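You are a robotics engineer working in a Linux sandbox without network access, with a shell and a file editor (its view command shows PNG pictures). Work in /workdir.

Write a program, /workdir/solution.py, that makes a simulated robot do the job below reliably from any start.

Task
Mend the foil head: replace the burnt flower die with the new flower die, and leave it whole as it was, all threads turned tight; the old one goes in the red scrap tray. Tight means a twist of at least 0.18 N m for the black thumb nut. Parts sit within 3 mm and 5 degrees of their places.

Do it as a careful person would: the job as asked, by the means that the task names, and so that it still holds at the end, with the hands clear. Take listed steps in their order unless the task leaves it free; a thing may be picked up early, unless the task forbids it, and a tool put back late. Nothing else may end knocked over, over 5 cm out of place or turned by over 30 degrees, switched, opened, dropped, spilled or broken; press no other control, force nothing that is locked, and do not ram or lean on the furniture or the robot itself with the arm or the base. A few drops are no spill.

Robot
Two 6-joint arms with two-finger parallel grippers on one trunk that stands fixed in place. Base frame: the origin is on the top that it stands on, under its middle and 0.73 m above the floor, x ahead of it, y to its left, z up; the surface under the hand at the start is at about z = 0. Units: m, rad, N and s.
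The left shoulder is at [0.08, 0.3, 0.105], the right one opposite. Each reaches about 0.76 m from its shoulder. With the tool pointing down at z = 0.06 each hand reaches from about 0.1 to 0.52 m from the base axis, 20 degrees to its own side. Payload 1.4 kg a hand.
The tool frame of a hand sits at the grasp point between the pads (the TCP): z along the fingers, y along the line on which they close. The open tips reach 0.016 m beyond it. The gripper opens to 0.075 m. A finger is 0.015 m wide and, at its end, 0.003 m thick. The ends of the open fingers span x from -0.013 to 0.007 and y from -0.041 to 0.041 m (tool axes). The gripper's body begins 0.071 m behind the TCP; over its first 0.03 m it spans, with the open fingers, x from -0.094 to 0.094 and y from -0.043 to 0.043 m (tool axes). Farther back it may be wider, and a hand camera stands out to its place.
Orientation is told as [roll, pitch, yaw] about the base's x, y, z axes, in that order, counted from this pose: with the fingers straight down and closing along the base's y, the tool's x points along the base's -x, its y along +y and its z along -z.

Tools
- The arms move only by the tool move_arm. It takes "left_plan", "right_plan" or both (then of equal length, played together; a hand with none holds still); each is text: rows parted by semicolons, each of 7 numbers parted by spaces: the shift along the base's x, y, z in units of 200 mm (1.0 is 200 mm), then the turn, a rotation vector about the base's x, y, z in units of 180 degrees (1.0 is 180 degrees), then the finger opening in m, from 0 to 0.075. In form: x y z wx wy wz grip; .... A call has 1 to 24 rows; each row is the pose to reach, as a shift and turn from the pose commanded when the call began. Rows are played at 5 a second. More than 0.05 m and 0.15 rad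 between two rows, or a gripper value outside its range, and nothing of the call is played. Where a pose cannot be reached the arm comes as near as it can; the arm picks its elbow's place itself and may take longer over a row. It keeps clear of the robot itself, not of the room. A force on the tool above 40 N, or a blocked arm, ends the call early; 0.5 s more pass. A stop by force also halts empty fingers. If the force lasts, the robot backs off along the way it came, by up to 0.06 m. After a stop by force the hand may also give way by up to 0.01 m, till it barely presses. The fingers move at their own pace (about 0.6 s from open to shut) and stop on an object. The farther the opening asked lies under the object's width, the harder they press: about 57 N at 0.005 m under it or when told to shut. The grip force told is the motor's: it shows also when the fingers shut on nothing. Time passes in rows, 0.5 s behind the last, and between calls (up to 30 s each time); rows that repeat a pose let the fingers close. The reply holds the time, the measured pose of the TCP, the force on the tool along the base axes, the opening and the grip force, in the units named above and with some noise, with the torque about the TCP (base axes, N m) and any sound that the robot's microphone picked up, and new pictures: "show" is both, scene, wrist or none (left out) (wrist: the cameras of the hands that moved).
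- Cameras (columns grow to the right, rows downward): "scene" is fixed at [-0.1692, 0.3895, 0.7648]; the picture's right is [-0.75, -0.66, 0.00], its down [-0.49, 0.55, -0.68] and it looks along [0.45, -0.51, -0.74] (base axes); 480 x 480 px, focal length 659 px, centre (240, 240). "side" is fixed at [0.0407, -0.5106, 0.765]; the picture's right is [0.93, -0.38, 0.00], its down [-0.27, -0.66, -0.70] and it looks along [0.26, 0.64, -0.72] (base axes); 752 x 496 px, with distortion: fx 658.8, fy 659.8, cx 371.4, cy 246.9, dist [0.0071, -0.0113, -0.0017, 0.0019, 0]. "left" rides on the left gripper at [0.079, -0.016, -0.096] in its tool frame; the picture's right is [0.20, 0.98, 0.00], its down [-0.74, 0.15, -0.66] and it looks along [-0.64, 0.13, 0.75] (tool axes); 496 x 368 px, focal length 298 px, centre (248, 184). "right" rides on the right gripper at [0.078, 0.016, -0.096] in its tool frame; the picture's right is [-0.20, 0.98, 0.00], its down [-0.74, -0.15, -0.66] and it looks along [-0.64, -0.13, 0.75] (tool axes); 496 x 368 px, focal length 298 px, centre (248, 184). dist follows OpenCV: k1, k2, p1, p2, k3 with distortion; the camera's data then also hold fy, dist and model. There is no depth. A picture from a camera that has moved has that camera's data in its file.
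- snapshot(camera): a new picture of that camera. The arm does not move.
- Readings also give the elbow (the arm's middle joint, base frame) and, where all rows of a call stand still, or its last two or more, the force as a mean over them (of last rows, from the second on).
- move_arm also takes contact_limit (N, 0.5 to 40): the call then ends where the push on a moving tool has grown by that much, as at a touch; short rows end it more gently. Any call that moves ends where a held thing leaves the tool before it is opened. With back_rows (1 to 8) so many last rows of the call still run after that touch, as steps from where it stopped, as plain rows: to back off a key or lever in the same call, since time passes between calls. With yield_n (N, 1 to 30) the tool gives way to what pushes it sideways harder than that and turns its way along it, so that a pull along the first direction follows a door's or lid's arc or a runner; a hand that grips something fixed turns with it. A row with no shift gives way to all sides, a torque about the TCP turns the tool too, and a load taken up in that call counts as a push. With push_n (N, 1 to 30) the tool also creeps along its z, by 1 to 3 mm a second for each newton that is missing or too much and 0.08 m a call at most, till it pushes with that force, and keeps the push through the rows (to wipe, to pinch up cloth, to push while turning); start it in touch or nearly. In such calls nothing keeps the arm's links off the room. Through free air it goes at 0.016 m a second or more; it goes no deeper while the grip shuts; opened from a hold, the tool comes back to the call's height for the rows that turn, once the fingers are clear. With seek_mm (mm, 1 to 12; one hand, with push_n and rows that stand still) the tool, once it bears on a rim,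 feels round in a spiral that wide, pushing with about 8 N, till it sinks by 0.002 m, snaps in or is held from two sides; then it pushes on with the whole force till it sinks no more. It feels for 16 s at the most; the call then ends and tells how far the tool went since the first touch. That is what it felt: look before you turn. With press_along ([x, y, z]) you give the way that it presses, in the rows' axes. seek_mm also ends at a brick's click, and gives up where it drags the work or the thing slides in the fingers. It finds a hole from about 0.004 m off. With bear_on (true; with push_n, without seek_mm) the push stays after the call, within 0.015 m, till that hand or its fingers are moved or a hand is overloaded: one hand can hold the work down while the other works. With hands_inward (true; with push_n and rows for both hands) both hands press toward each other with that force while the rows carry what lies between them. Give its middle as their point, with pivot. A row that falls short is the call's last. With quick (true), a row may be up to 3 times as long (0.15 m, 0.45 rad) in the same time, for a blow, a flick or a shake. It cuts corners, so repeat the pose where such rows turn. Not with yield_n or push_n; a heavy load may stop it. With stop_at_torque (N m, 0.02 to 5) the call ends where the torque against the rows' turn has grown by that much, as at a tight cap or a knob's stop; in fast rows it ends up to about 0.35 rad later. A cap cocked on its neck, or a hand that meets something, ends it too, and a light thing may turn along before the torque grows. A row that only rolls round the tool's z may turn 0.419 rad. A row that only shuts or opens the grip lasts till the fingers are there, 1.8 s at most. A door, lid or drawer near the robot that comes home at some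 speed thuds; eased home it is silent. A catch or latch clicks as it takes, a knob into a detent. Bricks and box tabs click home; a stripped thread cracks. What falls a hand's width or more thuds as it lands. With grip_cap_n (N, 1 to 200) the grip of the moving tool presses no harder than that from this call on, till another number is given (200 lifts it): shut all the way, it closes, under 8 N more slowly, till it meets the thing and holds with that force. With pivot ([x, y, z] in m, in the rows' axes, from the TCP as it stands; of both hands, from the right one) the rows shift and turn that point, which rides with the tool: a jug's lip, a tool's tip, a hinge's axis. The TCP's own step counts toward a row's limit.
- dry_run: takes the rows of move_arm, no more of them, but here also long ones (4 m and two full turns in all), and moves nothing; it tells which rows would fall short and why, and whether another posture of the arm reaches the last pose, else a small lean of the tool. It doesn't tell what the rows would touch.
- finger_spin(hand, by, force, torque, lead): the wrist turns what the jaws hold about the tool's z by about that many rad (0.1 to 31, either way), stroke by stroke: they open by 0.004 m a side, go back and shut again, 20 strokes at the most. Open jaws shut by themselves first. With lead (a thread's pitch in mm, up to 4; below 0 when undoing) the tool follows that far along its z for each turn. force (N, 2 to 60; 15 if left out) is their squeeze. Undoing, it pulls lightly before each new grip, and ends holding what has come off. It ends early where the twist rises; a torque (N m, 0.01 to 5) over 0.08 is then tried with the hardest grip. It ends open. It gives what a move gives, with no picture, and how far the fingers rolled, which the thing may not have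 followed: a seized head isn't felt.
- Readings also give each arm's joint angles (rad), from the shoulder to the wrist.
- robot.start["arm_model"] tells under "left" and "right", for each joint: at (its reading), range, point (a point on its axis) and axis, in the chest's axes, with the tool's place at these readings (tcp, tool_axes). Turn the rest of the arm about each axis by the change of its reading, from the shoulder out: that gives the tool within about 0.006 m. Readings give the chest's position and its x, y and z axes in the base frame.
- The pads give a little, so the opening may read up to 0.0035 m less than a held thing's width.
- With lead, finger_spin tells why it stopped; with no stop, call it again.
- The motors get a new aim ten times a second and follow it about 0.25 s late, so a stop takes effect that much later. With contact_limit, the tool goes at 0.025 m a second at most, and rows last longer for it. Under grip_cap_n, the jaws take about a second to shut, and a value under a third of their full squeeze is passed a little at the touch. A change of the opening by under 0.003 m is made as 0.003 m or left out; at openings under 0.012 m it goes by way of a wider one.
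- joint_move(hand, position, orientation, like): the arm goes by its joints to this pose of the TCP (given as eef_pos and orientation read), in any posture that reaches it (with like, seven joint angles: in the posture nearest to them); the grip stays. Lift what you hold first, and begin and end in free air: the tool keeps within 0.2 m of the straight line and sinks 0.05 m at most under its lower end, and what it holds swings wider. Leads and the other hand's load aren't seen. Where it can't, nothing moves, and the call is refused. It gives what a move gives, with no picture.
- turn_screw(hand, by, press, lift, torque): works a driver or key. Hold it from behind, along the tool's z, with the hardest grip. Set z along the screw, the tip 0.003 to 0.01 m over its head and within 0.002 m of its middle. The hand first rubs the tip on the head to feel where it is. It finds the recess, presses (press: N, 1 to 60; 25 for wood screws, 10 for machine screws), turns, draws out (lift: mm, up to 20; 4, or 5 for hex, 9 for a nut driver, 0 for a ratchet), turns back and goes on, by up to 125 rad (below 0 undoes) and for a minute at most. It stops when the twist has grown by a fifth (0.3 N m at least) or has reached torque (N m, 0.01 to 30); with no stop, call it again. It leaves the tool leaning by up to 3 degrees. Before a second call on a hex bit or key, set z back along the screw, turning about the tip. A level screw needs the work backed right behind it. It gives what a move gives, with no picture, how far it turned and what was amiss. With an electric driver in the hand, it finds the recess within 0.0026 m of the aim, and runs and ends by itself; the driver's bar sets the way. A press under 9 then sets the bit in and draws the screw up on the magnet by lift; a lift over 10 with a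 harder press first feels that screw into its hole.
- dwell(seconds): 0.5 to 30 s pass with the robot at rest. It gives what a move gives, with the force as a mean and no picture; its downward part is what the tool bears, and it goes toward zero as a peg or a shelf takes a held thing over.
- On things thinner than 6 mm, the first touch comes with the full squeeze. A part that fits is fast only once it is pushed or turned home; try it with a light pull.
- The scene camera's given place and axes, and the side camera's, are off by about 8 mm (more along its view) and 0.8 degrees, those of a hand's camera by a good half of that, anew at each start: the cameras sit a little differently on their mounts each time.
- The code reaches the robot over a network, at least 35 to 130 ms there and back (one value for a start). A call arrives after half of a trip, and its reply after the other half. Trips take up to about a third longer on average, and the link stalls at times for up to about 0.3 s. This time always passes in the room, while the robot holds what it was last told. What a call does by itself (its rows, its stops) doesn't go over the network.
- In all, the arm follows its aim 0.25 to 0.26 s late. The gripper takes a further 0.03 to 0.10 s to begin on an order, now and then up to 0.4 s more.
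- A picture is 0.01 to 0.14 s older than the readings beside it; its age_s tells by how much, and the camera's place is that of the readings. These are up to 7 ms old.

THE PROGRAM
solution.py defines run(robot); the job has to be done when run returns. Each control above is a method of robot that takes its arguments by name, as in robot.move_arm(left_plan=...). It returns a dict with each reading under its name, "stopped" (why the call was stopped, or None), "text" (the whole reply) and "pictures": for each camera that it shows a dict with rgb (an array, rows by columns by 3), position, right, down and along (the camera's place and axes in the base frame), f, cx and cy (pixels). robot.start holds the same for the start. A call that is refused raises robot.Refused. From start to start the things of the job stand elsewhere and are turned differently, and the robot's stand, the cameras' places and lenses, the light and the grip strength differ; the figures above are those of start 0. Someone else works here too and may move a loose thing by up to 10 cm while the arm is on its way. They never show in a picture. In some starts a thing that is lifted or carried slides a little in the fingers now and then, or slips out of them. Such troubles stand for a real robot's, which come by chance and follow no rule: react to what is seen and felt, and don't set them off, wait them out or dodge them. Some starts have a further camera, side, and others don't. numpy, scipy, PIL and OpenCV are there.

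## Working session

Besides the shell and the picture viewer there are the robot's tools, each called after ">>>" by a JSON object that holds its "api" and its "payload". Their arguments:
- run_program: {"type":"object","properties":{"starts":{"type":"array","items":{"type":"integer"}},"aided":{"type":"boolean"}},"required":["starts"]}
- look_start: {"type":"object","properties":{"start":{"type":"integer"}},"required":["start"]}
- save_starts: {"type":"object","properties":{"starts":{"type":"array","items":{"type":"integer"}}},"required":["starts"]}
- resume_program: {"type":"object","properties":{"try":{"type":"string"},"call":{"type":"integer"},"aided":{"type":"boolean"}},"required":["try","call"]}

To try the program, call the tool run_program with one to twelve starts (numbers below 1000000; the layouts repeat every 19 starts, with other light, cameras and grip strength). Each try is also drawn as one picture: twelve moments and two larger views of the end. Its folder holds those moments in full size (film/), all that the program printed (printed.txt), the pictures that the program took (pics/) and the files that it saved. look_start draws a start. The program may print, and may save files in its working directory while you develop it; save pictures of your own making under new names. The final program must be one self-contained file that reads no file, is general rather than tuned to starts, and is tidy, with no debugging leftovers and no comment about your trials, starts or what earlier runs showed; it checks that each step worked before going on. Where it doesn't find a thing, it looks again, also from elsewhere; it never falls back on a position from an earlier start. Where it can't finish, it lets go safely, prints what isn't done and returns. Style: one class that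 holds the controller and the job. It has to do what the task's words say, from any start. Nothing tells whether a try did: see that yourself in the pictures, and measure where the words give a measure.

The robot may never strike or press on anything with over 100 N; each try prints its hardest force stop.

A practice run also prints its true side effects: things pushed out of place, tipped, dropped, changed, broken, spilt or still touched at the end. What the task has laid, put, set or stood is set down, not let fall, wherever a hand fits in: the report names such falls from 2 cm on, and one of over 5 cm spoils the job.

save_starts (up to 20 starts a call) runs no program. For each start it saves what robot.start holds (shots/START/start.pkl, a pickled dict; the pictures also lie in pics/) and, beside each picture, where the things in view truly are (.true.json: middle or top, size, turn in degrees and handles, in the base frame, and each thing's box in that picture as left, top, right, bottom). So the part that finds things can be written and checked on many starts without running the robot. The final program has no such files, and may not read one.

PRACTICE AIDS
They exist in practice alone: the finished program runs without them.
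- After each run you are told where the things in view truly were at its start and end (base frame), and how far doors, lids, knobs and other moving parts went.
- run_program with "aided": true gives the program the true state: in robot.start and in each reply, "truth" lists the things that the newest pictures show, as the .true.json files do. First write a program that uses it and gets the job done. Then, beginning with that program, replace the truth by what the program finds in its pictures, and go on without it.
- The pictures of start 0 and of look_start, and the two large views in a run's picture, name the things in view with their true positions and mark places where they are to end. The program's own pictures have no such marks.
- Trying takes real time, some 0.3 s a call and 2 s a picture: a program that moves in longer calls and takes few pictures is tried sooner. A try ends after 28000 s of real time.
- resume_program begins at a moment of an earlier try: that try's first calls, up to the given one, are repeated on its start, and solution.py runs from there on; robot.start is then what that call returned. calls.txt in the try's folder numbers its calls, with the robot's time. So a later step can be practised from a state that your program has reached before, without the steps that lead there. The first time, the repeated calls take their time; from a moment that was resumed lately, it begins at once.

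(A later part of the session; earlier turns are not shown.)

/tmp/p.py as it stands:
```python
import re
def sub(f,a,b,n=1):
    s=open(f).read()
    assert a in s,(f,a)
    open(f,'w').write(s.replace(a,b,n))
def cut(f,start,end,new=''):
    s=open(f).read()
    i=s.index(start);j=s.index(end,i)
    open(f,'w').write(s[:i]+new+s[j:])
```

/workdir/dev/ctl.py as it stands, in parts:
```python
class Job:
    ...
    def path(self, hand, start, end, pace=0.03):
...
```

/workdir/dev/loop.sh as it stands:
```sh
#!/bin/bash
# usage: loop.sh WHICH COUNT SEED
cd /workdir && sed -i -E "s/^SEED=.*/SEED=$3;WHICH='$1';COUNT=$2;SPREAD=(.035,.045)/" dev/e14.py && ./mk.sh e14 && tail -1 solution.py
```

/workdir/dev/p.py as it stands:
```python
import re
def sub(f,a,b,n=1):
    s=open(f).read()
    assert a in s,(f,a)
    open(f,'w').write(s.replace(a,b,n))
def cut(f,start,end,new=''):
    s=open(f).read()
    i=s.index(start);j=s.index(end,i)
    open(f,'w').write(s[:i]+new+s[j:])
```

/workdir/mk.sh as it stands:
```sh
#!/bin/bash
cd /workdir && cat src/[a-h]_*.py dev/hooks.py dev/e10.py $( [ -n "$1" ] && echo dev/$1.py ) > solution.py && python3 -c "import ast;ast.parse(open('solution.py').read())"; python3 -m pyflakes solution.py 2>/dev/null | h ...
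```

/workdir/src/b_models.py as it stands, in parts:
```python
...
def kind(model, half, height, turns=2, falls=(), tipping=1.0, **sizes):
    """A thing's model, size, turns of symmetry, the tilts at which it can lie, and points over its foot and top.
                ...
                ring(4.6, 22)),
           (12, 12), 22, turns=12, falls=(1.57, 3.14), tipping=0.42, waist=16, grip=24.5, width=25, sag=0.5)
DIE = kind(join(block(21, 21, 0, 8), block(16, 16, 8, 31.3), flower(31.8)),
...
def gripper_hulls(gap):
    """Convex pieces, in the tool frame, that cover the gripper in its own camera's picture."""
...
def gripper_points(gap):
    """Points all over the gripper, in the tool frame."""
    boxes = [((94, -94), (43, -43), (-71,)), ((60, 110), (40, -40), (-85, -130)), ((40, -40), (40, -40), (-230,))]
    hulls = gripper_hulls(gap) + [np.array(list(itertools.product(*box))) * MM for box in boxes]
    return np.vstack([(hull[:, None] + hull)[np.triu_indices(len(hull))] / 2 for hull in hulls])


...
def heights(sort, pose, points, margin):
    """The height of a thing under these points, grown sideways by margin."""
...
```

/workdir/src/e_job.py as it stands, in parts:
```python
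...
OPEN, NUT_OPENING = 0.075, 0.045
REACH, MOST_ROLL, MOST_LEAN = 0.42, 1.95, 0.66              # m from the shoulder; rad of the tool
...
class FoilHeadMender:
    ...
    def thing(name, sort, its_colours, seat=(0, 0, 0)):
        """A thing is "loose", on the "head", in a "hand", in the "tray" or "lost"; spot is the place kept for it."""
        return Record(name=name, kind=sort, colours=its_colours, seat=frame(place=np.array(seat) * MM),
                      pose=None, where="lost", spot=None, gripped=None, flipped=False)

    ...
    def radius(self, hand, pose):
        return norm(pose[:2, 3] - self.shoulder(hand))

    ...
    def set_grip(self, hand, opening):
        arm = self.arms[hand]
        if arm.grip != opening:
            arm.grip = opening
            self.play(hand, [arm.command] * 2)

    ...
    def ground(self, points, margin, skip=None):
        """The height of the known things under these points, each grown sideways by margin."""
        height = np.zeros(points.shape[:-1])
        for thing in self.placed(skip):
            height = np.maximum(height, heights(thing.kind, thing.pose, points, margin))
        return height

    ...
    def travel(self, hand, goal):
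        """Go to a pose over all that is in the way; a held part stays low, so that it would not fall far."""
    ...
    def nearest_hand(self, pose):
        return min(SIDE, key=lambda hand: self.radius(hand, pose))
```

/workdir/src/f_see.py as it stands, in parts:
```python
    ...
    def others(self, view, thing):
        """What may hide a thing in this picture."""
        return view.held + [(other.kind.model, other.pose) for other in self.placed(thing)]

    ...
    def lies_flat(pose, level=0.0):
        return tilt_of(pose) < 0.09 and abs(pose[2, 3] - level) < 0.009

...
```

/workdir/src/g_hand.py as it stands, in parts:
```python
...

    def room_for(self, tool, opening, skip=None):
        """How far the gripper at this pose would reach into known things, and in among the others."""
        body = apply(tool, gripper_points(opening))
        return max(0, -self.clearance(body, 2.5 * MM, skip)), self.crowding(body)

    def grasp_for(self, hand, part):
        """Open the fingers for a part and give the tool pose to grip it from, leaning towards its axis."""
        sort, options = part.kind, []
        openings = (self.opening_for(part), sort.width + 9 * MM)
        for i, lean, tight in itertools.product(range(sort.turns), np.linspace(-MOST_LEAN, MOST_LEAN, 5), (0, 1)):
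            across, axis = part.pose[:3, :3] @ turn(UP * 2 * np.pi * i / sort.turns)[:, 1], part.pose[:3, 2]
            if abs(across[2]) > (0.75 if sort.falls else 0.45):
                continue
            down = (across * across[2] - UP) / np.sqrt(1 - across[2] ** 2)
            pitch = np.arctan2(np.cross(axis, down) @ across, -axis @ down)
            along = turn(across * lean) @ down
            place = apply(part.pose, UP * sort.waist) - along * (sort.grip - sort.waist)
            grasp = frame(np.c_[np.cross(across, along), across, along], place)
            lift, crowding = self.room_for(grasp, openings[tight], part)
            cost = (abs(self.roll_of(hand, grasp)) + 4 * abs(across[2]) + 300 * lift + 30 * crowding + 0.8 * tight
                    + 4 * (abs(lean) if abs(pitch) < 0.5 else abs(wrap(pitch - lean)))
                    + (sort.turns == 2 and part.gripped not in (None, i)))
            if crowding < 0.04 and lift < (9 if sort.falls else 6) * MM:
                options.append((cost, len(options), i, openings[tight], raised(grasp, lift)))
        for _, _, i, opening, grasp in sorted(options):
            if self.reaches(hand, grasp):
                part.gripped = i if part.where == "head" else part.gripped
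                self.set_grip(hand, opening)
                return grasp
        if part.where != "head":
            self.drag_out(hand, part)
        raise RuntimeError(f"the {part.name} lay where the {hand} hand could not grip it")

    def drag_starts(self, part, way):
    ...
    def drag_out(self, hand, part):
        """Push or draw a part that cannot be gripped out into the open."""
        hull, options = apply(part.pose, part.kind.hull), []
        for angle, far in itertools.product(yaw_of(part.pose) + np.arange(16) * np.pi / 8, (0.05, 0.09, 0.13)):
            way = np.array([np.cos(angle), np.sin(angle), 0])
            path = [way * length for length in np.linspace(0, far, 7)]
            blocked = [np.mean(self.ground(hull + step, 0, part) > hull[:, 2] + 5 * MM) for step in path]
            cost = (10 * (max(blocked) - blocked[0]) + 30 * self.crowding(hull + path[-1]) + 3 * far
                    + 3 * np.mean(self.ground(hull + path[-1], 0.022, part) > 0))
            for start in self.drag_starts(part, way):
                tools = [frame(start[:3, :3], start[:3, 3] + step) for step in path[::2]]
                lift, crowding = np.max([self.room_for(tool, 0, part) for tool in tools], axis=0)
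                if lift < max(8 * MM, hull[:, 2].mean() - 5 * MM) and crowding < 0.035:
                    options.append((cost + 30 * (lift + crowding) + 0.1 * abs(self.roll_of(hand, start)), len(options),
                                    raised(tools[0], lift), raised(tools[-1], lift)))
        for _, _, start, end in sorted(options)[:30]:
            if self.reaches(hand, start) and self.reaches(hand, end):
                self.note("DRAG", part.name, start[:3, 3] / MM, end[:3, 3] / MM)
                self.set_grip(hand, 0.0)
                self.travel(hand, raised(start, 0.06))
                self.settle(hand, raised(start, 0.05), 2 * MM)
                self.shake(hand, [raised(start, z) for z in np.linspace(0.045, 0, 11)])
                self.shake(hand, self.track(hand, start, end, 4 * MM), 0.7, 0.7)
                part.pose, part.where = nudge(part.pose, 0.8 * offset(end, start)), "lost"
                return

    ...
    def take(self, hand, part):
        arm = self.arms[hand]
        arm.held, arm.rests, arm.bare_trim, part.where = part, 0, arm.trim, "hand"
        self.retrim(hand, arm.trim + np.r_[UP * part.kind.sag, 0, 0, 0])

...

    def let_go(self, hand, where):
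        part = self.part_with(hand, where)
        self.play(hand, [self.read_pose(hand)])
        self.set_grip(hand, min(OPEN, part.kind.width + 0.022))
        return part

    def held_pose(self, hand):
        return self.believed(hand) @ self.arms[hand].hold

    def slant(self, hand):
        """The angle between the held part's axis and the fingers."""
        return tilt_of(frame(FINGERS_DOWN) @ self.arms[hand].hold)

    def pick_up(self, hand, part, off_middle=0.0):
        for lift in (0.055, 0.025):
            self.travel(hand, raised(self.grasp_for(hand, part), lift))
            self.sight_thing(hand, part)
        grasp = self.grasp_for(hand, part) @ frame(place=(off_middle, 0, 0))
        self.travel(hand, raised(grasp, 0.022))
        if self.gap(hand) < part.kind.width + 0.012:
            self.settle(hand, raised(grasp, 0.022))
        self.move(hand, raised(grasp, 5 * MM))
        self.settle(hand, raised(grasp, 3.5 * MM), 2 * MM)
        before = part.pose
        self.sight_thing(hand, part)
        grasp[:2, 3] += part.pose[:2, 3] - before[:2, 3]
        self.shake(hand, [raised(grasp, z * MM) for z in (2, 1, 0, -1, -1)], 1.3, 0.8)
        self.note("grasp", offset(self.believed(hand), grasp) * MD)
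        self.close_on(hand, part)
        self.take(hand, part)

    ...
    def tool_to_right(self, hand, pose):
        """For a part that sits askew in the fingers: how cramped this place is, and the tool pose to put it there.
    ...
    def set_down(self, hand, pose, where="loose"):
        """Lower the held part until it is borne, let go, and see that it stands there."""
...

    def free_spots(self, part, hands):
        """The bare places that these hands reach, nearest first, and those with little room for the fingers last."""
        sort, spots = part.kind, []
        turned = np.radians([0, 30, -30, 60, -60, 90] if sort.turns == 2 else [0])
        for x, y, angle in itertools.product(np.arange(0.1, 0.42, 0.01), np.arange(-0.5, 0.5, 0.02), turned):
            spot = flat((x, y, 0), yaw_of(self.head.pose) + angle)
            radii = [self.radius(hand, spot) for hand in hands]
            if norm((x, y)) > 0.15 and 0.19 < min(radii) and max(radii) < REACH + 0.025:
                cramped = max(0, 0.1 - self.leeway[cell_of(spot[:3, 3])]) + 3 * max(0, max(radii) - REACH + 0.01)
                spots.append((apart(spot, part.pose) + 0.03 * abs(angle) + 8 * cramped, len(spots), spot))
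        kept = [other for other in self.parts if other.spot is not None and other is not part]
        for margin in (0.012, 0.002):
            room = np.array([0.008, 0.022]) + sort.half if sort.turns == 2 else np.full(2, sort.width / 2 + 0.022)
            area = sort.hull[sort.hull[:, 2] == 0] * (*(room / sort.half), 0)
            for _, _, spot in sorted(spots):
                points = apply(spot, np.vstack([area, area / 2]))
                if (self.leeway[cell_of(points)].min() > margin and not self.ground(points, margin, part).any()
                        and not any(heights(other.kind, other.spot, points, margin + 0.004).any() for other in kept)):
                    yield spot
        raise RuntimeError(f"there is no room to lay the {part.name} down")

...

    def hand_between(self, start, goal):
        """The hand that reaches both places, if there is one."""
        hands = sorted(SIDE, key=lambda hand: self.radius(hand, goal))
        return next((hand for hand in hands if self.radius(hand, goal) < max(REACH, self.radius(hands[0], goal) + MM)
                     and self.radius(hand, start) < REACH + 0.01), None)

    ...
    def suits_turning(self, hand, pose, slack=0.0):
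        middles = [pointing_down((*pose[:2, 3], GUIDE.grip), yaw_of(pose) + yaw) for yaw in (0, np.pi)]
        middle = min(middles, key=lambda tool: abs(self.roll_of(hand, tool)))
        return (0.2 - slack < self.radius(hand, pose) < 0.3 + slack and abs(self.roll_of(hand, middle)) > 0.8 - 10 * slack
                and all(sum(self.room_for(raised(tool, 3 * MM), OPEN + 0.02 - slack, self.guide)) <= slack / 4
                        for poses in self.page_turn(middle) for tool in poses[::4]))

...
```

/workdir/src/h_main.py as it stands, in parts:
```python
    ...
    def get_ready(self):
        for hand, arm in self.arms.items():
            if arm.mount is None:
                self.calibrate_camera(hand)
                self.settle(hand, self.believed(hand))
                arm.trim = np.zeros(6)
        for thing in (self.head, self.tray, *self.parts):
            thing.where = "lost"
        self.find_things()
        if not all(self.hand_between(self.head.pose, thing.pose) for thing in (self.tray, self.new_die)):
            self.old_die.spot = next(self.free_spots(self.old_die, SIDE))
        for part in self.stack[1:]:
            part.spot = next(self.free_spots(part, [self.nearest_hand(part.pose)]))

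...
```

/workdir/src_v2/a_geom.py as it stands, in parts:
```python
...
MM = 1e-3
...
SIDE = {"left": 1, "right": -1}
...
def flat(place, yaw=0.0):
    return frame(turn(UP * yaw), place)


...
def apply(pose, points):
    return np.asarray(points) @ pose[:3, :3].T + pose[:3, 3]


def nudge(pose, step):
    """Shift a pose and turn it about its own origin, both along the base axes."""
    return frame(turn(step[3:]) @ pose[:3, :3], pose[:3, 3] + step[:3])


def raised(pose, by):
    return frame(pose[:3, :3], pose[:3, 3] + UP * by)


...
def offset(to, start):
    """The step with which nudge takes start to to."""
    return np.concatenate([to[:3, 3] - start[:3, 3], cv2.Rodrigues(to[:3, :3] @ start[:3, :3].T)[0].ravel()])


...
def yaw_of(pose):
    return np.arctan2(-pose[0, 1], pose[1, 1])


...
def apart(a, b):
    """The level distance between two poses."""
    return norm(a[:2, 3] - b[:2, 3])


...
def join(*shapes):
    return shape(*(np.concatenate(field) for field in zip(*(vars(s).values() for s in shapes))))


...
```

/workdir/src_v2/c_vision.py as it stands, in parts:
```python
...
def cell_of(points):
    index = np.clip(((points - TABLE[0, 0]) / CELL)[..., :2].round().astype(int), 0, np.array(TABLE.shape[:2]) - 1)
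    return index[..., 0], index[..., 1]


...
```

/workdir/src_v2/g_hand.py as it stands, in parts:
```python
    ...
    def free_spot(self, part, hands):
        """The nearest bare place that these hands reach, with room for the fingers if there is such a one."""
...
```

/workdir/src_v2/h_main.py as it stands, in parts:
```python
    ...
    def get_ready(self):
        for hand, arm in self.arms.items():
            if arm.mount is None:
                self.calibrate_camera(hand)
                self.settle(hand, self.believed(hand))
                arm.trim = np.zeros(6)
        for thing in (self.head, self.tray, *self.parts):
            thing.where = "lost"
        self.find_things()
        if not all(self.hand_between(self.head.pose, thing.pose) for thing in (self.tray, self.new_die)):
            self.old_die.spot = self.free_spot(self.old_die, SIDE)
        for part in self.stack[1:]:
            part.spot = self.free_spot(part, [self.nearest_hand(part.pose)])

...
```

```bash
cd /workdir && cat src/c_vision.py
```

```text
# ---------------------------------------------------------------- pictures

def camera_pose(picture):
    axes = np.array([picture["right"], picture["down"], picture["along"]], float).T
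    return frame(Rotation.from_matrix(axes).as_matrix(), picture["position"])


def make_view(picture, pose):
    """A picture without distortion, its colour gradients and the pose that its camera is taken to have."""
    rgb = np.ascontiguousarray(picture["rgb"][..., :3])
    focal = np.array([picture["f"], picture.get("fy", picture["f"])], float)
    centre = np.array([picture["cx"], picture["cy"]]) - 0.5
    if picture.get("dist") is not None:
        lens = np.array([[focal[0], 0, centre[0]], [0, focal[1], centre[1]], [0, 0, 1]])
        rgb = cv2.undistort(rgb, lens, np.array(picture["dist"], float))
    tone = cv2.GaussianBlur(np.sqrt(rgb.astype(np.float32) + 6), (0, 0), 0.6)
    return Record(rgb=rgb, pose=pose, focal=focal, centre=centre, size=np.array(rgb.shape[1::-1]),
                  du=cv2.Scharr(tone, -1, 1, 0) / 32, dv=cv2.Scharr(tone, -1, 0, 1) / 32,
                  open=np.ones(rgb.shape[:2], np.uint8), maps=None, colours=None, hand=None, held=[])


def project(view, points):
    local = (np.asarray(points) - view.pose[:3, 3]) @ view.pose[:3, :3]
    return local[..., :2] / np.maximum(local[..., 2:], 0.01) * view.focal + view.centre


def ray(view, pixels):
    slope = (np.asarray(pixels, float) - view.centre) / view.focal
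    return np.concatenate([slope, np.ones(slope.shape[:-1] + (1,))], -1) @ view.pose[:3, :3].T


def on_level(view, pixels, z):
    way = ray(view, pixels)
    return view.pose[:3, 3] + way * (z - view.pose[2, 3]) / np.minimum(way[..., 2:], -1e-3)


def cover(view, points):
    """Leave the hull of these points out of all later measuring."""
    hull = cv2.convexHull(np.clip(project(view, points), -5000, 5000).round().astype(np.int32))
    cv2.fillConvexPoly(view.open, hull, 0)
    cv2.polylines(view.open, [hull], True, 0, 3)


def in_sight(view, pixels):
    index = np.clip(pixels, 0, view.size - 1).round().astype(int)
    return (pixels > 2).all(-1) & (pixels < view.size - 3).all(-1) & (view.open[index[..., 1], index[..., 0]] > 0)


def visible_edges(view, model, pose, others=(), whole=False):
    """The model's edge points in the base frame, their pixels and their normals in the picture."""
    points, tangents = outline(model, apply(inv(pose), view.pose[:3, 3]))
    points, tangents = apply(pose, points), tangents @ pose[:3, :3].T
    pixels = project(view, points)
    keep = in_sight(view, pixels) | whole
    for other, place in others:
        keep &= ~hidden(other, apply(inv(place), view.pose[:3, 3]), apply(inv(place), points))
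    along = project(view, points + tangents * 1e-4) - pixels
    along /= norm(along, axis=1, keepdims=True) + 1e-12
    return points[keep], pixels[keep], (along[:, ::-1] * (1, -1))[keep]


def explain(view, model, pose, others):
    """Leave the edges of a known thing out of all later measuring."""
    _, pixels, normals = visible_edges(view, model, pose, others)
    along = 3 * normals[:, ::-1] * (1, -1)
    cv2.polylines(view.open, np.stack([pixels - along, pixels + along], 1).round().astype(np.int32), False, 0, 2)


def firmness(contrast):
    contrast = np.maximum(contrast, 0)
    return contrast ** 2 / (contrast ** 2 + 0.35 ** 2)


def crossings(view, pixels, normals, reach):
    """Where picture edges cross each normal (in pixels from its point), and how firm they are."""
    steps = np.arange(-reach, reach + 0.01, 0.5)
    du = dv = 0
    for aside in (-1.2, 0, 1.2):
        spots = (pixels + aside * normals[:, ::-1] * (1, -1))[:, None] + normals[:, None] * steps[:, None]
        du = du + cv2.remap(view.du, spots.astype(np.float32), None, cv2.INTER_LINEAR) / 3
        dv = dv + cv2.remap(view.dv, spots.astype(np.float32), None, cv2.INTER_LINEAR) / 3
    nu, nv = normals[:, None, :1], normals[:, None, 1:]
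    across = norm(du * nu + dv * nv, axis=-1)
    contrast = (across - norm(du * nv - dv * nu, axis=-1))[:, 1:-1]
    before, here, after = across[:, :-2], across[:, 1:-1], across[:, 2:]
    peak = (here > before) & (here >= after)
    places = steps[1:-1] + peak * 0.25 * (before - after) / np.minimum(before - 2 * here + after, -1e-6)
    return places, peak * firmness(contrast) * (1 + 0.1 * np.clip(contrast, 0, 3))


def fit(view, model, pose, doubt, others=(), widths=(4, 2.5, 1.5, 1, 0.8), expected=None):
    """Pull a model onto the picture's edges. The match is the share of its edge points that found one."""
    expected = pose if expected is None else expected
    stiffness = np.diag(doubt ** -2.0)
    for width in widths:
        points, pixels, normals = visible_edges(view, model, pose, others)
        if len(points) < 12:
            return Record(pose=pose, match=0.0, count=0, information=np.zeros((6, 6)))
        places, firm = crossings(view, pixels, normals, np.ceil(2.5 * width) + 1)
        local = apply(inv(pose), points)
        for _ in range(3):
            points = apply(pose, local)
            now = project(view, points)
            miss = places - ((now - pixels) * normals).sum(1)[:, None]
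            votes = firm * np.exp(-0.5 * (miss / width) ** 2)
            total = votes.sum(1)
            weight = total / (total + 0.4) / (2 * max(width, 1) ** 2)
            slope = np.stack([((project(view, points + 1e-5 * axis) - now) * normals).sum(1) / 1e-5
                              for axis in np.eye(3)], 1)
            slope = np.hstack([slope, np.cross(points - pose[:3, 3], slope)])
            information = slope.T @ (slope * weight[:, None])
            pull = 1.3 * slope.T @ (weight * (votes * miss).sum(1) / (total + 1e-9))
            pose = nudge(pose, np.linalg.solve(information + stiffness, pull - stiffness @ offset(pose, expected)))
    return Record(pose=pose, match=np.minimum(votes.max(1), 1).mean(), count=len(points), information=information)


def edge_maps(view):
    """For twelve directions, how much more of an edge each pixel is than its surroundings."""
    if view.maps is None:
        maps = []
        for angle in np.arange(12) * np.pi / 12:
            cos, sin = np.float32(np.cos(angle)), np.float32(np.sin(angle))
            edge = firmness(norm(view.du * cos + view.dv * sin, axis=-1) - 1.5 * norm(view.du * sin - view.dv * cos, axis=-1))
            edge = cv2.GaussianBlur(edge, (0, 0), 1.2)
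            maps.append((edge - 0.7 * cv2.blur(edge, (15, 15))) * view.open)
        view.maps = np.pad(np.array(maps), ((0, 0), (1, 1), (1, 1)))
    return view.maps


def search(view, model, guesses, reach, doubt, others=(), level=False, tries=5):
    """Slide each guessed pose over the picture by up to reach pixels, fit the best ones and give the best fit.

    With level the guesses keep their height, else their distance from the camera."""
    maps, steps, eye = edge_maps(view), np.arange(-reach, reach + 1, 2, dtype=int), view.pose[:3, 3]
    found = []
    for pose in guesses:
        _, pixels, normals = visible_edges(view, model, pose, whole=True)
        every = max(1, len(pixels) // 200)
        pixels, normals = pixels[::every].round().astype(int) + 1, normals[::every]
        layer = np.round(np.arctan2(normals[:, 1], normals[:, 0]) * 12 / np.pi).astype(int) % 12
        u, v = (np.clip(pixels[:, [i]] + steps, 0, view.size[i] + 1) for i in (0, 1))
        score = maps[layer[:, None, None], v[:, :, None], u[:, None, :]].mean(0)
        row, column = np.unravel_index(score.argmax(), score.shape)
        middle = apply(pose, model.points.mean(0))
        pixel = project(view, middle) + (steps[column], steps[row])
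        way = ray(view, pixel)
        place = on_level(view, pixel, middle[2]) if level else eye + way * norm(middle - eye) / norm(way)
        found.append((score.max(), frame(pose[:3, :3], pose[:3, 3] + place - middle)))
    found.sort(key=lambda item: -item[0])
    return max((fit(view, model, pose, doubt, others) for _, pose in found[:tries]),
               key=lambda result: result.match * result.count ** 0.3)


def scatter(pose, doubt, count, seed=0):
    draws = np.random.default_rng(seed).normal(size=(count - 1, 6))
    return [pose] + [nudge(pose, draw * doubt) for draw in draws]


def polish(view, model, found, doubt, others=()):
    """Get a fit out of a false match with neighbouring edges by starting it again from nearby."""
    for seed in range(4):
        guesses = scatter(found.pose, np.minimum(spread(4, 5, 2.5, 1.5), doubt), 30, seed)
        other = search(view, model, guesses, 10, doubt, others, tries=6)
        if other.match < found.match + 0.01:
            break
        found = other
    return found


# ---------------------------------------------------------------- colours, and the table from above

CELL = 0.004
TABLE = np.dstack([*np.mgrid[-10:150, -165:165] * CELL, np.zeros((160, 330))])


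def ramp(value, start, end):
    return np.clip((value - start) / (end - start), 0, 1)


def from_above(view, picture, z=0.0, unseen=0.0):
    """The picture as it lies on the cells of the table, raised to z."""
    pixels = project(view, TABLE + UP * z)
    seen = in_sight(view, pixels) & (norm(TABLE - view.pose[:3, 3], axis=-1) < 2.1 * view.pose[2, 3])
    return np.where(seen, cv2.remap(picture, pixels.astype(np.float32), None, cv2.INTER_LINEAR), unseen)


def cell_of(points):
    index = np.clip(((points - TABLE[0, 0]) / CELL)[..., :2].round().astype(int), 0, np.array(TABLE.shape[:2]) - 1)
    return index[..., 0], index[..., 1]


def colours(view):
    """How much each pixel looks like the wooden table or, set against it, grey, dark, gold or red (0 to 1)."""
    if view.colours is None:
        red, green, blue = cv2.split(np.log(cv2.GaussianBlur(view.rgb.astype(np.float32), (0, 0), 1.2) + 6))
        tint = np.dstack([red - blue, red + blue - 2 * green, green])
        sample = from_above(view, np.ascontiguousarray(tint[..., 0]), unseen=9)
        near = (sample < 0.75) & (TABLE[..., 0] < 0.4)
        sample = np.c_[tuple(from_above(view, np.ascontiguousarray(layer))[near] for layer in cv2.split(tint))]
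        wood = np.array([np.percentile(sample[:, 0], 70), 0, 0]) if len(sample) else np.zeros(3)
        for _ in range(6):
            alike = sample[(abs(sample[:, :2] - wood[:2]) < (0.1, 0.2)).all(1)]
            wood = np.median(alike, axis=0) if len(alike) else wood
        warmth, hue, light = cv2.split((tint - wood).astype(np.float32))
        view.colours = {"wood": ramp(abs(warmth - 0.03), 0.2, 0.14) * ramp(abs(hue), 0.22, 0.15),
                        "grey": ramp(warmth, -0.1, -0.22), "dark": ramp(light, -0.35, -0.75),
                        "gold": ramp(hue, -0.12, -0.3) * ramp(warmth, 0.05, 0.25),
                        "red": ramp(hue, 0.3, 0.5) * ramp(warmth, 0.1, 0.3)}
    return view.colours


def patches(view, thing, wanted, count=4):
    """Upright poses, among the wanted cells, at which the picture shows a patch of the thing's colour and size."""
    sort, poses = thing.kind, []
    size = int(norm(sort.half) / CELL) + 6
    x, y = np.mgrid[-size:size + 1, -size:size + 1] * CELL
    yaws = np.arange(0, 2 * np.pi / sort.turns, 0.1)
    for colour in thing.colours:
        picture, scores = from_above(view, colours(view)[colour], 0.6 * sort.height, 0.15), []
        for cos, sin in zip(np.cos(yaws), np.sin(yaws)):
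            beyond = np.maximum(abs(x * cos + y * sin) - sort.half[0], abs(y * cos - x * sin) - sort.half[1])
            inside, around = beyond < 0, (beyond > 0.006) & (beyond < 0.018)
            scores.append(cv2.filter2D(picture, -1, inside / inside.sum() - 0.8 * around / around.sum()))
        best = np.max(scores, axis=0) * wanted
        for _ in range(count):
            cell = np.unravel_index(best.argmax(), best.shape)
            if best[cell] > 0.12:
                poses.append(flat(TABLE[cell], yaws[np.argmax([score[cell] for score in scores])]))
                best[norm(TABLE - TABLE[cell], axis=-1) < 0.015 + sort.half[1]] = 0
    return poses


def graded(view, thing, model, found):
    """Score a fit by its edges, by its colour and by how much of the thing is in sight. Only the new die shines."""
    pixels = project(view, apply(found.pose, thing.kind.hull * (0.75, 0.75, 0.6) + UP * 0.3 * thing.kind.height))
    u, v = pixels[in_sight(view, pixels)].round().astype(int).T
    own, gold = (np.max([colours(view)[name][v, u] for name in names], axis=0).sum() / max(len(u), 1)
                 for names in (thing.colours, ["gold"]))
    colour = ramp(own, 0, 0.2)
    if thing.kind is DIE:
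        colour *= ramp(gold, 0.2, 0.36) if "gold" in thing.colours else ramp(gold, 0.45, 0.32)
    in_view = found.count / max(len(visible_edges(view, model, found.pose, whole=True)[0]), 1)
    found.score, found.view = found.match * colour * min(1, in_view / 0.4), view
    return found


def best_of(fits):
    return max(fits, key=lambda found: found.score, default=Record(score=0.0))


def toppled(sort, pose, tilt):
    """A small part that has fallen over where it would stand at this pose."""
    axes = pose[:3, :3] @ turn((0, tilt, 0))
    return frame(axes, pose[:3, 3] - axes[:, 2] * (1, 1, 0) * sort.waist - UP * (sort.model.points @ axes[2]).min())


def detect(view, thing, model, wanted, others=(), tilt=0.0):
    """Fits of a thing that stands on one of the wanted cells, or has fallen over there by tilt."""
    sort, fits = thing.kind, []
    for pose in patches(view, thing, wanted):
        reach = int(0.016 * view.focal[0] / norm(pose[:3, 3] - view.pose[:3, 3])) // 2 * 2
        guesses = ([toppled(sort, spun(pose, yaw), tilt) for yaw in np.arange(0, 2 * np.pi, 0.17)] if tilt else
                   [spun(pose, i * 0.003 / sort.half[0]) for i in range(-5, 6)])
        found = search(view, model, guesses, reach, spread(10, 5, 6 if tilt else 2, 6), others, level=True)
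        fits.append(graded(view, thing, model, found))
    return fits
```

```bash
cd /workdir && python3 - <<'E'
exec(open('/workdir/dev/p.py').read())
b='src/b_models.py'
sub(b,'falls=(1.57, 3.14), tipping=0.42','falls=(1.0, 1.57, 3.14), tipping=0.42')
sub(b,'''    boxes = [((94, -94), (43, -43), (-71,)), ((60, 110), (40, -40), (-85, -130)), ((40, -40), (40, -40), (-230,))]
    hulls = gripper_hulls(gap) + [np.array(list(itertools.product(*box))) * MM for box in boxes]
    return np.vstack([(hull[:, None] + hull)[np.triu_indices(len(hull))] / 2 for hull in hulls])
''','''    grids = [(np.linspace(-94, 94, 9), np.linspace(-43, 43, 5), (-71,)), ((60, 85, 110), (-40, 0, 40), (-85, -108, -130)),
             ((-40, 0, 40), (-40, 0, 40), (-230,))]
    return np.vstack([(hull[:, None] + hull)[np.triu_indices(len(hull))] / 2 for hull in gripper_hulls(gap)]
                     + [np.array(list(itertools.product(*grid))) * MM for grid in grids])
''')
g='src/g_hand.py'
sub(g,'''    def room_for(self, tool, opening, skip=None):
        """How far the gripper at this pose would reach into known things, and in among the others."""
        body = apply(tool, gripper_points(opening))
''','''    def room_for(self, tool, gaps, skip=None):
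        """How far the gripper at this pose and these gaps would reach into known things, and in among the others."""
        body = apply(tool, np.vstack([gripper_points(gap) for gap in np.ravel(gaps)]))
''')
sub(g,'''            lift, crowding = self.room_for(grasp, openings[tight], part)
''','''            lift, crowding = self.room_for(grasp, (openings[tight], sort.width if sort.falls else OPEN), part)
''')
E
grep -n "lift, crowding = self.room_for(grasp" -B12 -A16 src/g_hand.py | head -5; python3 - <<'E'
import sys;sys.path.insert(0,'/workdir/dev')
src=''.join(open(f'/workdir/src/{n}.py').read() for n in ('a_geom','b_models'))
exec(src)
import time
t=time.time()
for _ in range(100): p=gripper_points(.05)
print(p.shape,(time.time()-t)*10,'ms')
E
```

```text
13-        """Open the fingers for a part and give the tool pose to grip it from, leaning towards its axis."""
14-        sort, options = part.kind, []
15-        openings = (self.opening_for(part), sort.width + 9 * MM)
16-        for i, lean, tight in itertools.product(range(sort.turns), np.linspace(-MOST_LEAN, MOST_LEAN, 5), (0, 1)):
17-            across, axis = part.pose[:3, :3] @ turn(UP * 2 * np.pi * i / sort.turns)[:, 1], part.pose[:3, 2]
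(264, 3) 0.14978408813476562 ms
```

```bash
cd /workdir && python3 - <<'E'
exec(open('/workdir/dev/p.py').read())
g='src/g_hand.py'
sub(g,'(openings[tight], sort.width if sort.falls else OPEN), part)','(openings[tight], sort.width) if sort.falls else openings[tight], part)')
sub(g,'''                    + (sort.turns == 2 and part.gripped not in (None, i)))
''','''                    + (sort.turns == 2 and part.gripped not in (None, i))
                    + 3 * sum(norm(offset(grasp, tried)[3:]) < 0.25 for tried in part.tried))
''')
sub(g,'''        if part.where != "head":
            self.drag_out(hand, part)
''','''        if part.where != "head":
            part.where = "lost"
            self.drag_out(hand, part)
''')
sub(g,'''                part.pose, part.where = nudge(part.pose, 0.8 * offset(end, start)), "lost"
''','''                part.pose = nudge(part.pose, 0.8 * offset(end, start))
''')
sub(g,'''        arm.held, arm.rests, arm.bare_trim, part.where = part, 0, arm.trim, "hand"
''','''        arm.held, arm.rests, arm.bare_trim, part.where, part.tried = part, 0, arm.trim, "hand", []
''')
sub(g,'''        self.set_grip(hand, min(OPEN, part.kind.width + 0.022))
        return part
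''','''        for room in (0.005, 0.022):
            self.set_grip(hand, min(OPEN, part.kind.width + room))
        return part
''')
sub(g,'''    def let_go(self, hand, where):
''','''    def let_go(self, hand, where):
        """Open the fingers, at first by little, so that the part comes to rest between them."""
''')
sub(g,'''        self.travel(hand, raised(grasp, 0.022))
        if self.gap''','''        part.tried += [] if self.lies_flat(part.pose) else [grasp]
        self.travel(hand, raised(grasp, 0.022))
        if self.gap''')
cut(g,'    def free_spots(self','    def hand_between','''    def free_spot(self, part, hands, misfit=lambda spot: 0):
        """The nearest bare place that these hands reach, if need be one with little room or with some misfit."""
        sort, spots, choices = part.kind, [], []
        turned = np.radians([0, 30, -30, 60, -60, 90] if sort.turns == 2 else [0])
        for x, y, angle in itertools.product(np.arange(0.1, 0.42, 0.01), np.arange(-0.5, 0.5, 0.02), turned):
            spot = flat((x, y, 0), yaw_of(self.head.pose) + angle)
            radii = [self.radius(hand, spot) for hand in hands]
            if norm((x, y)) > 0.15 and 0.19 < min(radii) and max(radii) < REACH + 0.025:
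                cramped = max(0, 0.1 - self.leeway[cell_of(spot[:3, 3])]) + 3 * max(0, max(radii) - REACH + 0.01)
                spots.append((apart(spot, part.pose) + 0.03 * abs(angle) + 8 * cramped, len(spots), spot))
        kept = [other for other in self.parts if other.spot is not None and other is not part]
        room = np.array([0.008, 0.022]) + sort.half if sort.turns == 2 else np.full(2, sort.width / 2 + 0.022)
        area = sort.hull[sort.hull[:, 2] == 0] * (*(room / sort.half), 0)
        for margin, (_, _, spot) in itertools.product((0.012, 0.002), sorted(spots)):
            points = apply(spot, np.vstack([area, area / 2]))
            if (self.leeway[cell_of(points)].min() > margin and not self.ground(points, margin, part).any()
                    and not any(heights(other.kind, other.spot, points, margin + 0.004).any() for other in kept)):
                choices.append((misfit(spot), len(choices), spot))
                if choices[-1][0] < MM:
                    break
        if not choices:
            raise RuntimeError(f"there is no room to lay the {part.name} down")
        return min(choices)[2]

    def lay_down(self, hand, *other_hands):
        """Put the held part on the table, where the other hand too reaches it if that is asked."""
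        def misfit(spot):
            if self.slant(hand) > 0.3:
                hemmed_in = max(0, 0.22 - norm(spot[:2, 3]), abs(self.radius(hand, spot) - 0.29) - 0.06)
                return self.tool_to_right(hand, spot)[0] + hemmed_in / 4
            return part.flipped and not self.suits_turning(hand, spot)

        part = self.arms[hand].held
        part.pose, part.spot = self.held_pose(hand), None
        self.set_down(hand, self.free_spot(part, [hand, *other_hands], misfit))

''')
sub('src/e_job.py','gripped=None, flipped=False)','gripped=None, tried=[], flipped=False)')
h='src/h_main.py'
sub(h,'next(self.free_spots(self.old_die, SIDE))','self.free_spot(self.old_die, SIDE)')
sub(h,'next(self.free_spots(part, [self.nearest_hand(part.pose)]))','self.free_spot(part, [self.nearest_hand(part.pose)])')
E
grep -n "\.spot" src/*.py; diff <(sed -n '/def lay_down/,/def hand_between/p' src_v2/g_hand.py) /dev/null | head -30
```

```text
src/g_hand.py:205:        kept = [other for other in self.parts if other.spot is not None and other is not part]
src/g_hand.py:211:                    and not any(heights(other.kind, other.spot, points, margin + 0.004).any() for other in kept)):
src/g_hand.py:228:        part.pose, part.spot = self.held_pose(hand), None
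src/h_main.py:13:            self.old_die.spot = self.free_spot(self.old_die, SIDE)
src/h_main.py:15:            part.spot = self.free_spot(part, [self.nearest_hand(part.pose)])
src/h_main.py:35:        part.where, part.spot = "tray", None
1,8d0
<     def lay_down(self, hand, *other_hands):
<         """Put the held part on the table, where the other hand too reaches it if that is asked."""
<         part = self.arms[hand].held
<         part.pose = self.held_pose(hand)
<         spot, part.spot = self.free_spot(part, [hand, *other_hands]), None
<         self.set_down(hand, spot)
< 
<     def hand_between(self, start, goal):
```

```bash
cd /workdir && dev/loop.sh nut 7 2
```

```text
SEED=2;WHICH='nut';COUNT=7;SPREAD=(.035,.045)
```

>>> {"api": "run_program", "payload": {"starts": [58,62,63,64,65,66], "aided": true}}

```text
start 58: the program ran to its end; ended at 4188 s after 1295 calls; force stops 0; side effects: none; picture: runs/030_start58/film.png
truly, at the start (base frame, m): new flower die middle [0.217, -0.127, 0.016], turned 119.0 degrees; black die frame middle [0.31, -0.03, 0.029], turned -90.0 degrees; silver foil guide middle [0.31, -0.03, 0.04], turned -90.0 degrees; black thumb nut middle [0.31, 0.034, 0.055], turned -90.0 degrees; black thumb nut middle [0.31, -0.094, 0.055], turned -90.0 degrees; burnt flower die middle [0.31, -0.03, 0.032], turned -90.0 degrees; scrap top [0.202, 0.156, 0.004], turned -54.0 degrees; red scrap tray middle [0.202, 0.156, 0.015], turned -54.0 degrees; foil head leaflet middle [0.559, -0.083, 0.133], turned -91.0 degrees; orange shoulder ring middle [0.255, -0.615, 0.007], turned 90.0 degrees; silvered glass liner middle [0.365, -0.69, 0.078], turned 90.0 degrees; black liner cushion middle [0.255, -0.705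, 0.01], turned 90.0 degrees
truly, at the end (base frame, m): new flower die middle [0.217, -0.127, 0.016], turned 119.0 degrees; black die frame middle [0.31, -0.03, 0.029], turned -90.0 degrees; silver foil guide middle [0.31, -0.03, 0.04], turned -90.0 degrees; black thumb nut middle [0.31, 0.034, 0.055], turned -90.0 degrees; black thumb nut middle [0.316, -0.753, 0.013], turned 91.0 degrees; burnt flower die middle [0.31, -0.03, 0.032], turned -90.0 degrees; scrap top [0.202, 0.156, 0.004], turned -54.0 degrees; red scrap tray middle [0.202, 0.156, 0.015], turned -54.0 degrees; foil head leaflet middle [0.606, -0.073, 0.133], turned -79.0 degrees
le "solution.py", line 1218, in grasp_for
    raise RuntimeError(f"the {part.name} lay where the {hand} hand could not grip it")
RuntimeError: the thumb nut lay where the right hand could not grip it

90:FAIL537 x

start 62: the program ran to its end; ended at 678 s after 232 calls; force stops 0; side effects: none; picture: runs/030_start62/film.png
truly, at the start (base frame, m): new flower die middle [0.144, -0.145, 0.016], turned -90.0 degrees; black die frame middle [0.31, 0.02, 0.029], turned -90.0 degrees; silver foil guide middle [0.31, 0.02, 0.04], turned -90.0 degrees; black thumb nut middle [0.31, 0.084, 0.055], turned -90.0 degrees; black thumb nut middle [0.31, -0.044, 0.055], turned -90.0 degrees; burnt flower die middle [0.31, 0.02, 0.032], turned -90.0 degrees; scrap top [0.181, 0.167, 0.004], turned -59.0 degrees; red scrap tray middle [0.181, 0.167, 0.015], turned -59.0 degrees; foil head leaflet middle [0.543, -0.051, 0.133], turned -100.0 degrees; black liner cushion middle [0.255, -0.655, 0.01], turned 90.0 degrees
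truly, at the end (base frame, m): new flower die middle [0.144, -0.145, 0.016], turned -90.0 degrees; black die frame middle [0.31, 0.02, 0.029], turned -90.0 degrees; silver foil guide middle [0.31, 0.02, 0.04], turned -90.0 degrees; black thumb nut middle [0.31, 0.084, 0.055], turned -90.0 degrees; black thumb nut middle [0.439, 0.007, 0.013], turned -17.0 degrees; burnt flower die middle [0.31, 0.02, 0.032], turned -90.0 degrees; scrap top [0.181, 0.167, 0.004], turned -59.0 degrees; foil head leaflet middle [0.543, -0.051, 0.133], turned -100.0 degrees; red scrap tray middle [0.181, 0.167, 0.015], turned -59.0 degrees
le "solution.py", line 1218, in grasp_for
    raise RuntimeError(f"the {part.name} lay where the {hand} hand could not grip it")
RuntimeError: the thumb nut lay where the right hand could not grip it

90:FAIL44 x

start 63: the program ran to its end; ended at 1336 s after 530 calls; force stops 0; side effects: none; picture: runs/030_start63/film.png
truly, at the start (base frame, m): new flower die middle [0.18, 0.053, 0.016], turned -130.0 degrees; black die frame middle [0.31, -0.08, 0.029], turned -90.0 degrees; silver foil guide middle [0.31, -0.08, 0.04], turned -90.0 degrees; black thumb nut middle [0.31, -0.016, 0.055], turned -90.0 degrees; black thumb nut middle [0.31, -0.144, 0.055], turned -90.0 degrees; burnt flower die middle [0.31, -0.08, 0.032], turned -90.0 degrees; scrap top [0.305, 0.192, 0.004], turned -110.0 degrees; red scrap tray middle [0.305, 0.192, 0.015], turned -110.0 degrees; foil head leaflet middle [0.545, -0.084, 0.133], turned -73.0 degrees; orange shoulder ring middle [0.255, -0.665, 0.007], turned 90.0 degrees; silvered glass liner middle [0.365, -0.74, 0.078], turned 90.0 degrees
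truly, at the end (base frame, m): new flower die middle [0.18, 0.053, 0.016], turned -130.0 degrees; black die frame middle [0.31, -0.08, 0.029], turned -90.0 degrees; silver foil guide middle [0.31, -0.08, 0.04], turned -90.0 degrees; black thumb nut middle [0.31, -0.016, 0.055], turned -90.0 degrees; black thumb nut middle [0.264, -0.108, 0.011], turned 52.0 degrees; burnt flower die middle [0.31, -0.08, 0.032], turned -90.0 degrees; scrap top [0.305, 0.192, 0.004], turned -110.0 degrees; red scrap tray middle [0.305, 0.192, 0.015], turned -110.0 degrees; white mouth seal middle [0.35, -0.645, 0.006], turned 90.0 degrees; orange shoulder ring middle [0.255, -0.665, 0.007], turned 90.0 degrees; foil head leaflet middle [0.55, -0.083, 0.133], turned -72.0 degrees; silvered glass liner middle [0.365, -0.74, 0.078], turned 90.0 degrees
0:9 0:102 90:40 0:9 x 180:101 0:9

start 64: the program ran to its end; ended at 2480 s after 958 calls; force stops 0; side effects: none; picture: runs/030_start64/film.png
truly, at the start (base frame, m): new flower die middle [0.385, -0.119, 0.016], turned 33.0 degrees; black die frame middle [0.31, 0.02, 0.029], turned -90.0 degrees; silver foil guide middle [0.31, 0.02, 0.04], turned -90.0 degrees; black thumb nut middle [0.31, 0.084, 0.055], turned -90.0 degrees; black thumb nut middle [0.31, -0.044, 0.055], turned -90.0 degrees; burnt flower die middle [0.31, 0.02, 0.032], turned -90.0 degrees; scrap top [0.18, 0.188, 0.004], turned -98.0 degrees; red scrap tray middle [0.18, 0.188, 0.015], turned -98.0 degrees; foil head leaflet middle [0.555, -0.026, 0.133], turned -88.0 degrees; orange shoulder ring middle [0.255, -0.565, 0.007], turned 90.0 degrees; silvered glass liner middle [0.365, -0.64, 0.078], turned 90.0 degrees; black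 liner cushion middle [0.255, -0.655, 0.01], turned 90.0 degrees
truly, at the end (base frame, m): new flower die middle [0.385, -0.119, 0.016], turned 33.0 degrees; black die frame middle [0.31, 0.02, 0.029], turned -90.0 degrees; silver foil guide middle [0.31, 0.02, 0.04], turned -90.0 degrees; black thumb nut middle [0.31, 0.084, 0.055], turned -90.0 degrees; black thumb nut middle [0.318, -0.137, 0.011], turned 59.0 degrees; burnt flower die middle [0.31, 0.02, 0.032], turned -90.0 degrees; scrap top [0.18, 0.188, 0.004], turned -98.0 degrees; red scrap tray middle [0.18, 0.188, 0.015], turned -98.0 degrees; white mouth seal middle [0.35, -0.545, 0.006], turned 90.0 degrees; orange shoulder ring middle [0.255, -0.565, 0.007], turned 90.0 degrees; silvered glass liner middle [0.365, -0.64, 0.078], turned 90.0 degrees; black liner cushion middle [0.255, -0.655, 0.01], turned 90.0 degrees; foil head leaflet middle [0.576, -0.026, 0.133], turned -83.0 degrees
0:9 180:67 0:31 90:109 0:301 90:134 0:34

start 65: the program ran to its end; ended at 1510 s after 654 calls; force stops 0; side effects: none; picture: runs/030_start65/film.png
truly, at the start (base frame, m): new flower die middle [0.07, -0.148, 0.016], turned -111.0 degrees; black die frame middle [0.26, -0.08, 0.029], turned -90.0 degrees; silver foil guide middle [0.26, -0.08, 0.04], turned -90.0 degrees; black thumb nut middle [0.26, -0.016, 0.055], turned -90.0 degrees; black thumb nut middle [0.26, -0.144, 0.055], turned -90.0 degrees; burnt flower die middle [0.26, -0.08, 0.032], turned -90.0 degrees; scrap top [0.243, 0.107, 0.004], turned -95.0 degrees; red scrap tray middle [0.243, 0.107, 0.015], turned -95.0 degrees; foil head leaflet middle [0.515, 0.001, 0.133], turned -85.0 degrees; white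 mouth seal middle [0.3, -0.645, 0.006], turned 90.0 degrees; orange shoulder ring middle [0.205, -0.665, 0.007], turned 90.0 degrees
truly, at the end (base frame, m): new flower die middle [0.07, -0.148, 0.016], turned -111.0 degrees; black die frame middle [0.26, -0.08, 0.029], turned -90.0 degrees; silver foil guide middle [0.26, -0.08, 0.04], turned -90.0 degrees; black thumb nut middle [0.26, -0.016, 0.055], turned -90.0 degrees; black thumb nut middle [0.211, -0.161, 0.011], turned -129.0 degrees; burnt flower die middle [0.26, -0.08, 0.032], turned -90.0 degrees; scrap top [0.243, 0.107, 0.004], turned -95.0 degrees; red scrap tray middle [0.243, 0.107, 0.015], turned -95.0 degrees; white mouth seal middle [0.3, -0.645, 0.006], turned 90.0 degrees; orange shoulder ring middle [0.205, -0.665, 0.007], turned 90.0 degrees; foil head leaflet middle [0.515, 0.001, 0.133], turned -85.0 degrees; silvered glass liner middle [0.315, -0.74, 0.078], turned 90.0 degrees
180:77 0:102 0:31 180:72 0:31 180:69 0:9

start 66: the program ran to its end; ended at 1498 s after 574 calls; force stops 0; side effects: none; picture: runs/030_start66/film.png
truly, at the start (base frame, m): new flower die middle [0.382, -0.137, 0.016], turned 27.0 degrees; black die frame middle [0.26, -0.13, 0.029], turned -90.0 degrees; silver foil guide middle [0.26, -0.13, 0.04], turned -90.0 degrees; black thumb nut middle [0.26, -0.066, 0.055], turned -90.0 degrees; black thumb nut middle [0.26, -0.194, 0.055], turned -90.0 degrees; burnt flower die middle [0.26, -0.13, 0.032], turned -90.0 degrees; scrap top [0.215, 0.124, 0.004], turned -60.0 degrees; red scrap tray middle [0.215, 0.124, 0.015], turned -60.0 degrees; foil head leaflet middle [0.552, -0.047, 0.133], turned -83.0 degrees; white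 mouth seal middle [0.3, -0.695, 0.006], turned 90.0 degrees
truly, at the end (base frame, m): new flower die middle [0.382, -0.137, 0.016], turned 27.0 degrees; black die frame middle [0.26, -0.13, 0.029], turned -90.0 degrees; silver foil guide middle [0.26, -0.13, 0.04], turned -90.0 degrees; black thumb nut middle [0.26, -0.066, 0.055], turned -90.0 degrees; black thumb nut middle [0.133, -0.236, 0.011], turned 103.0 degrees; burnt flower die middle [0.26, -0.13, 0.032], turned -90.0 degrees; scrap top [0.215, 0.124, 0.004], turned -60.0 degrees; red scrap tray middle [0.215, 0.124, 0.015], turned -60.0 degrees; foil head leaflet middle [0.552, -0.047, 0.133], turned -83.0 degrees
le "solution.py", line 1218, in grasp_for
    raise RuntimeError(f"the {part.name} lay where the {hand} hand could not grip it")
RuntimeError: the thumb nut lay where the right hand could not grip it

1:36 0:102 0:32 x 90:50 180:FAIL63 x
```

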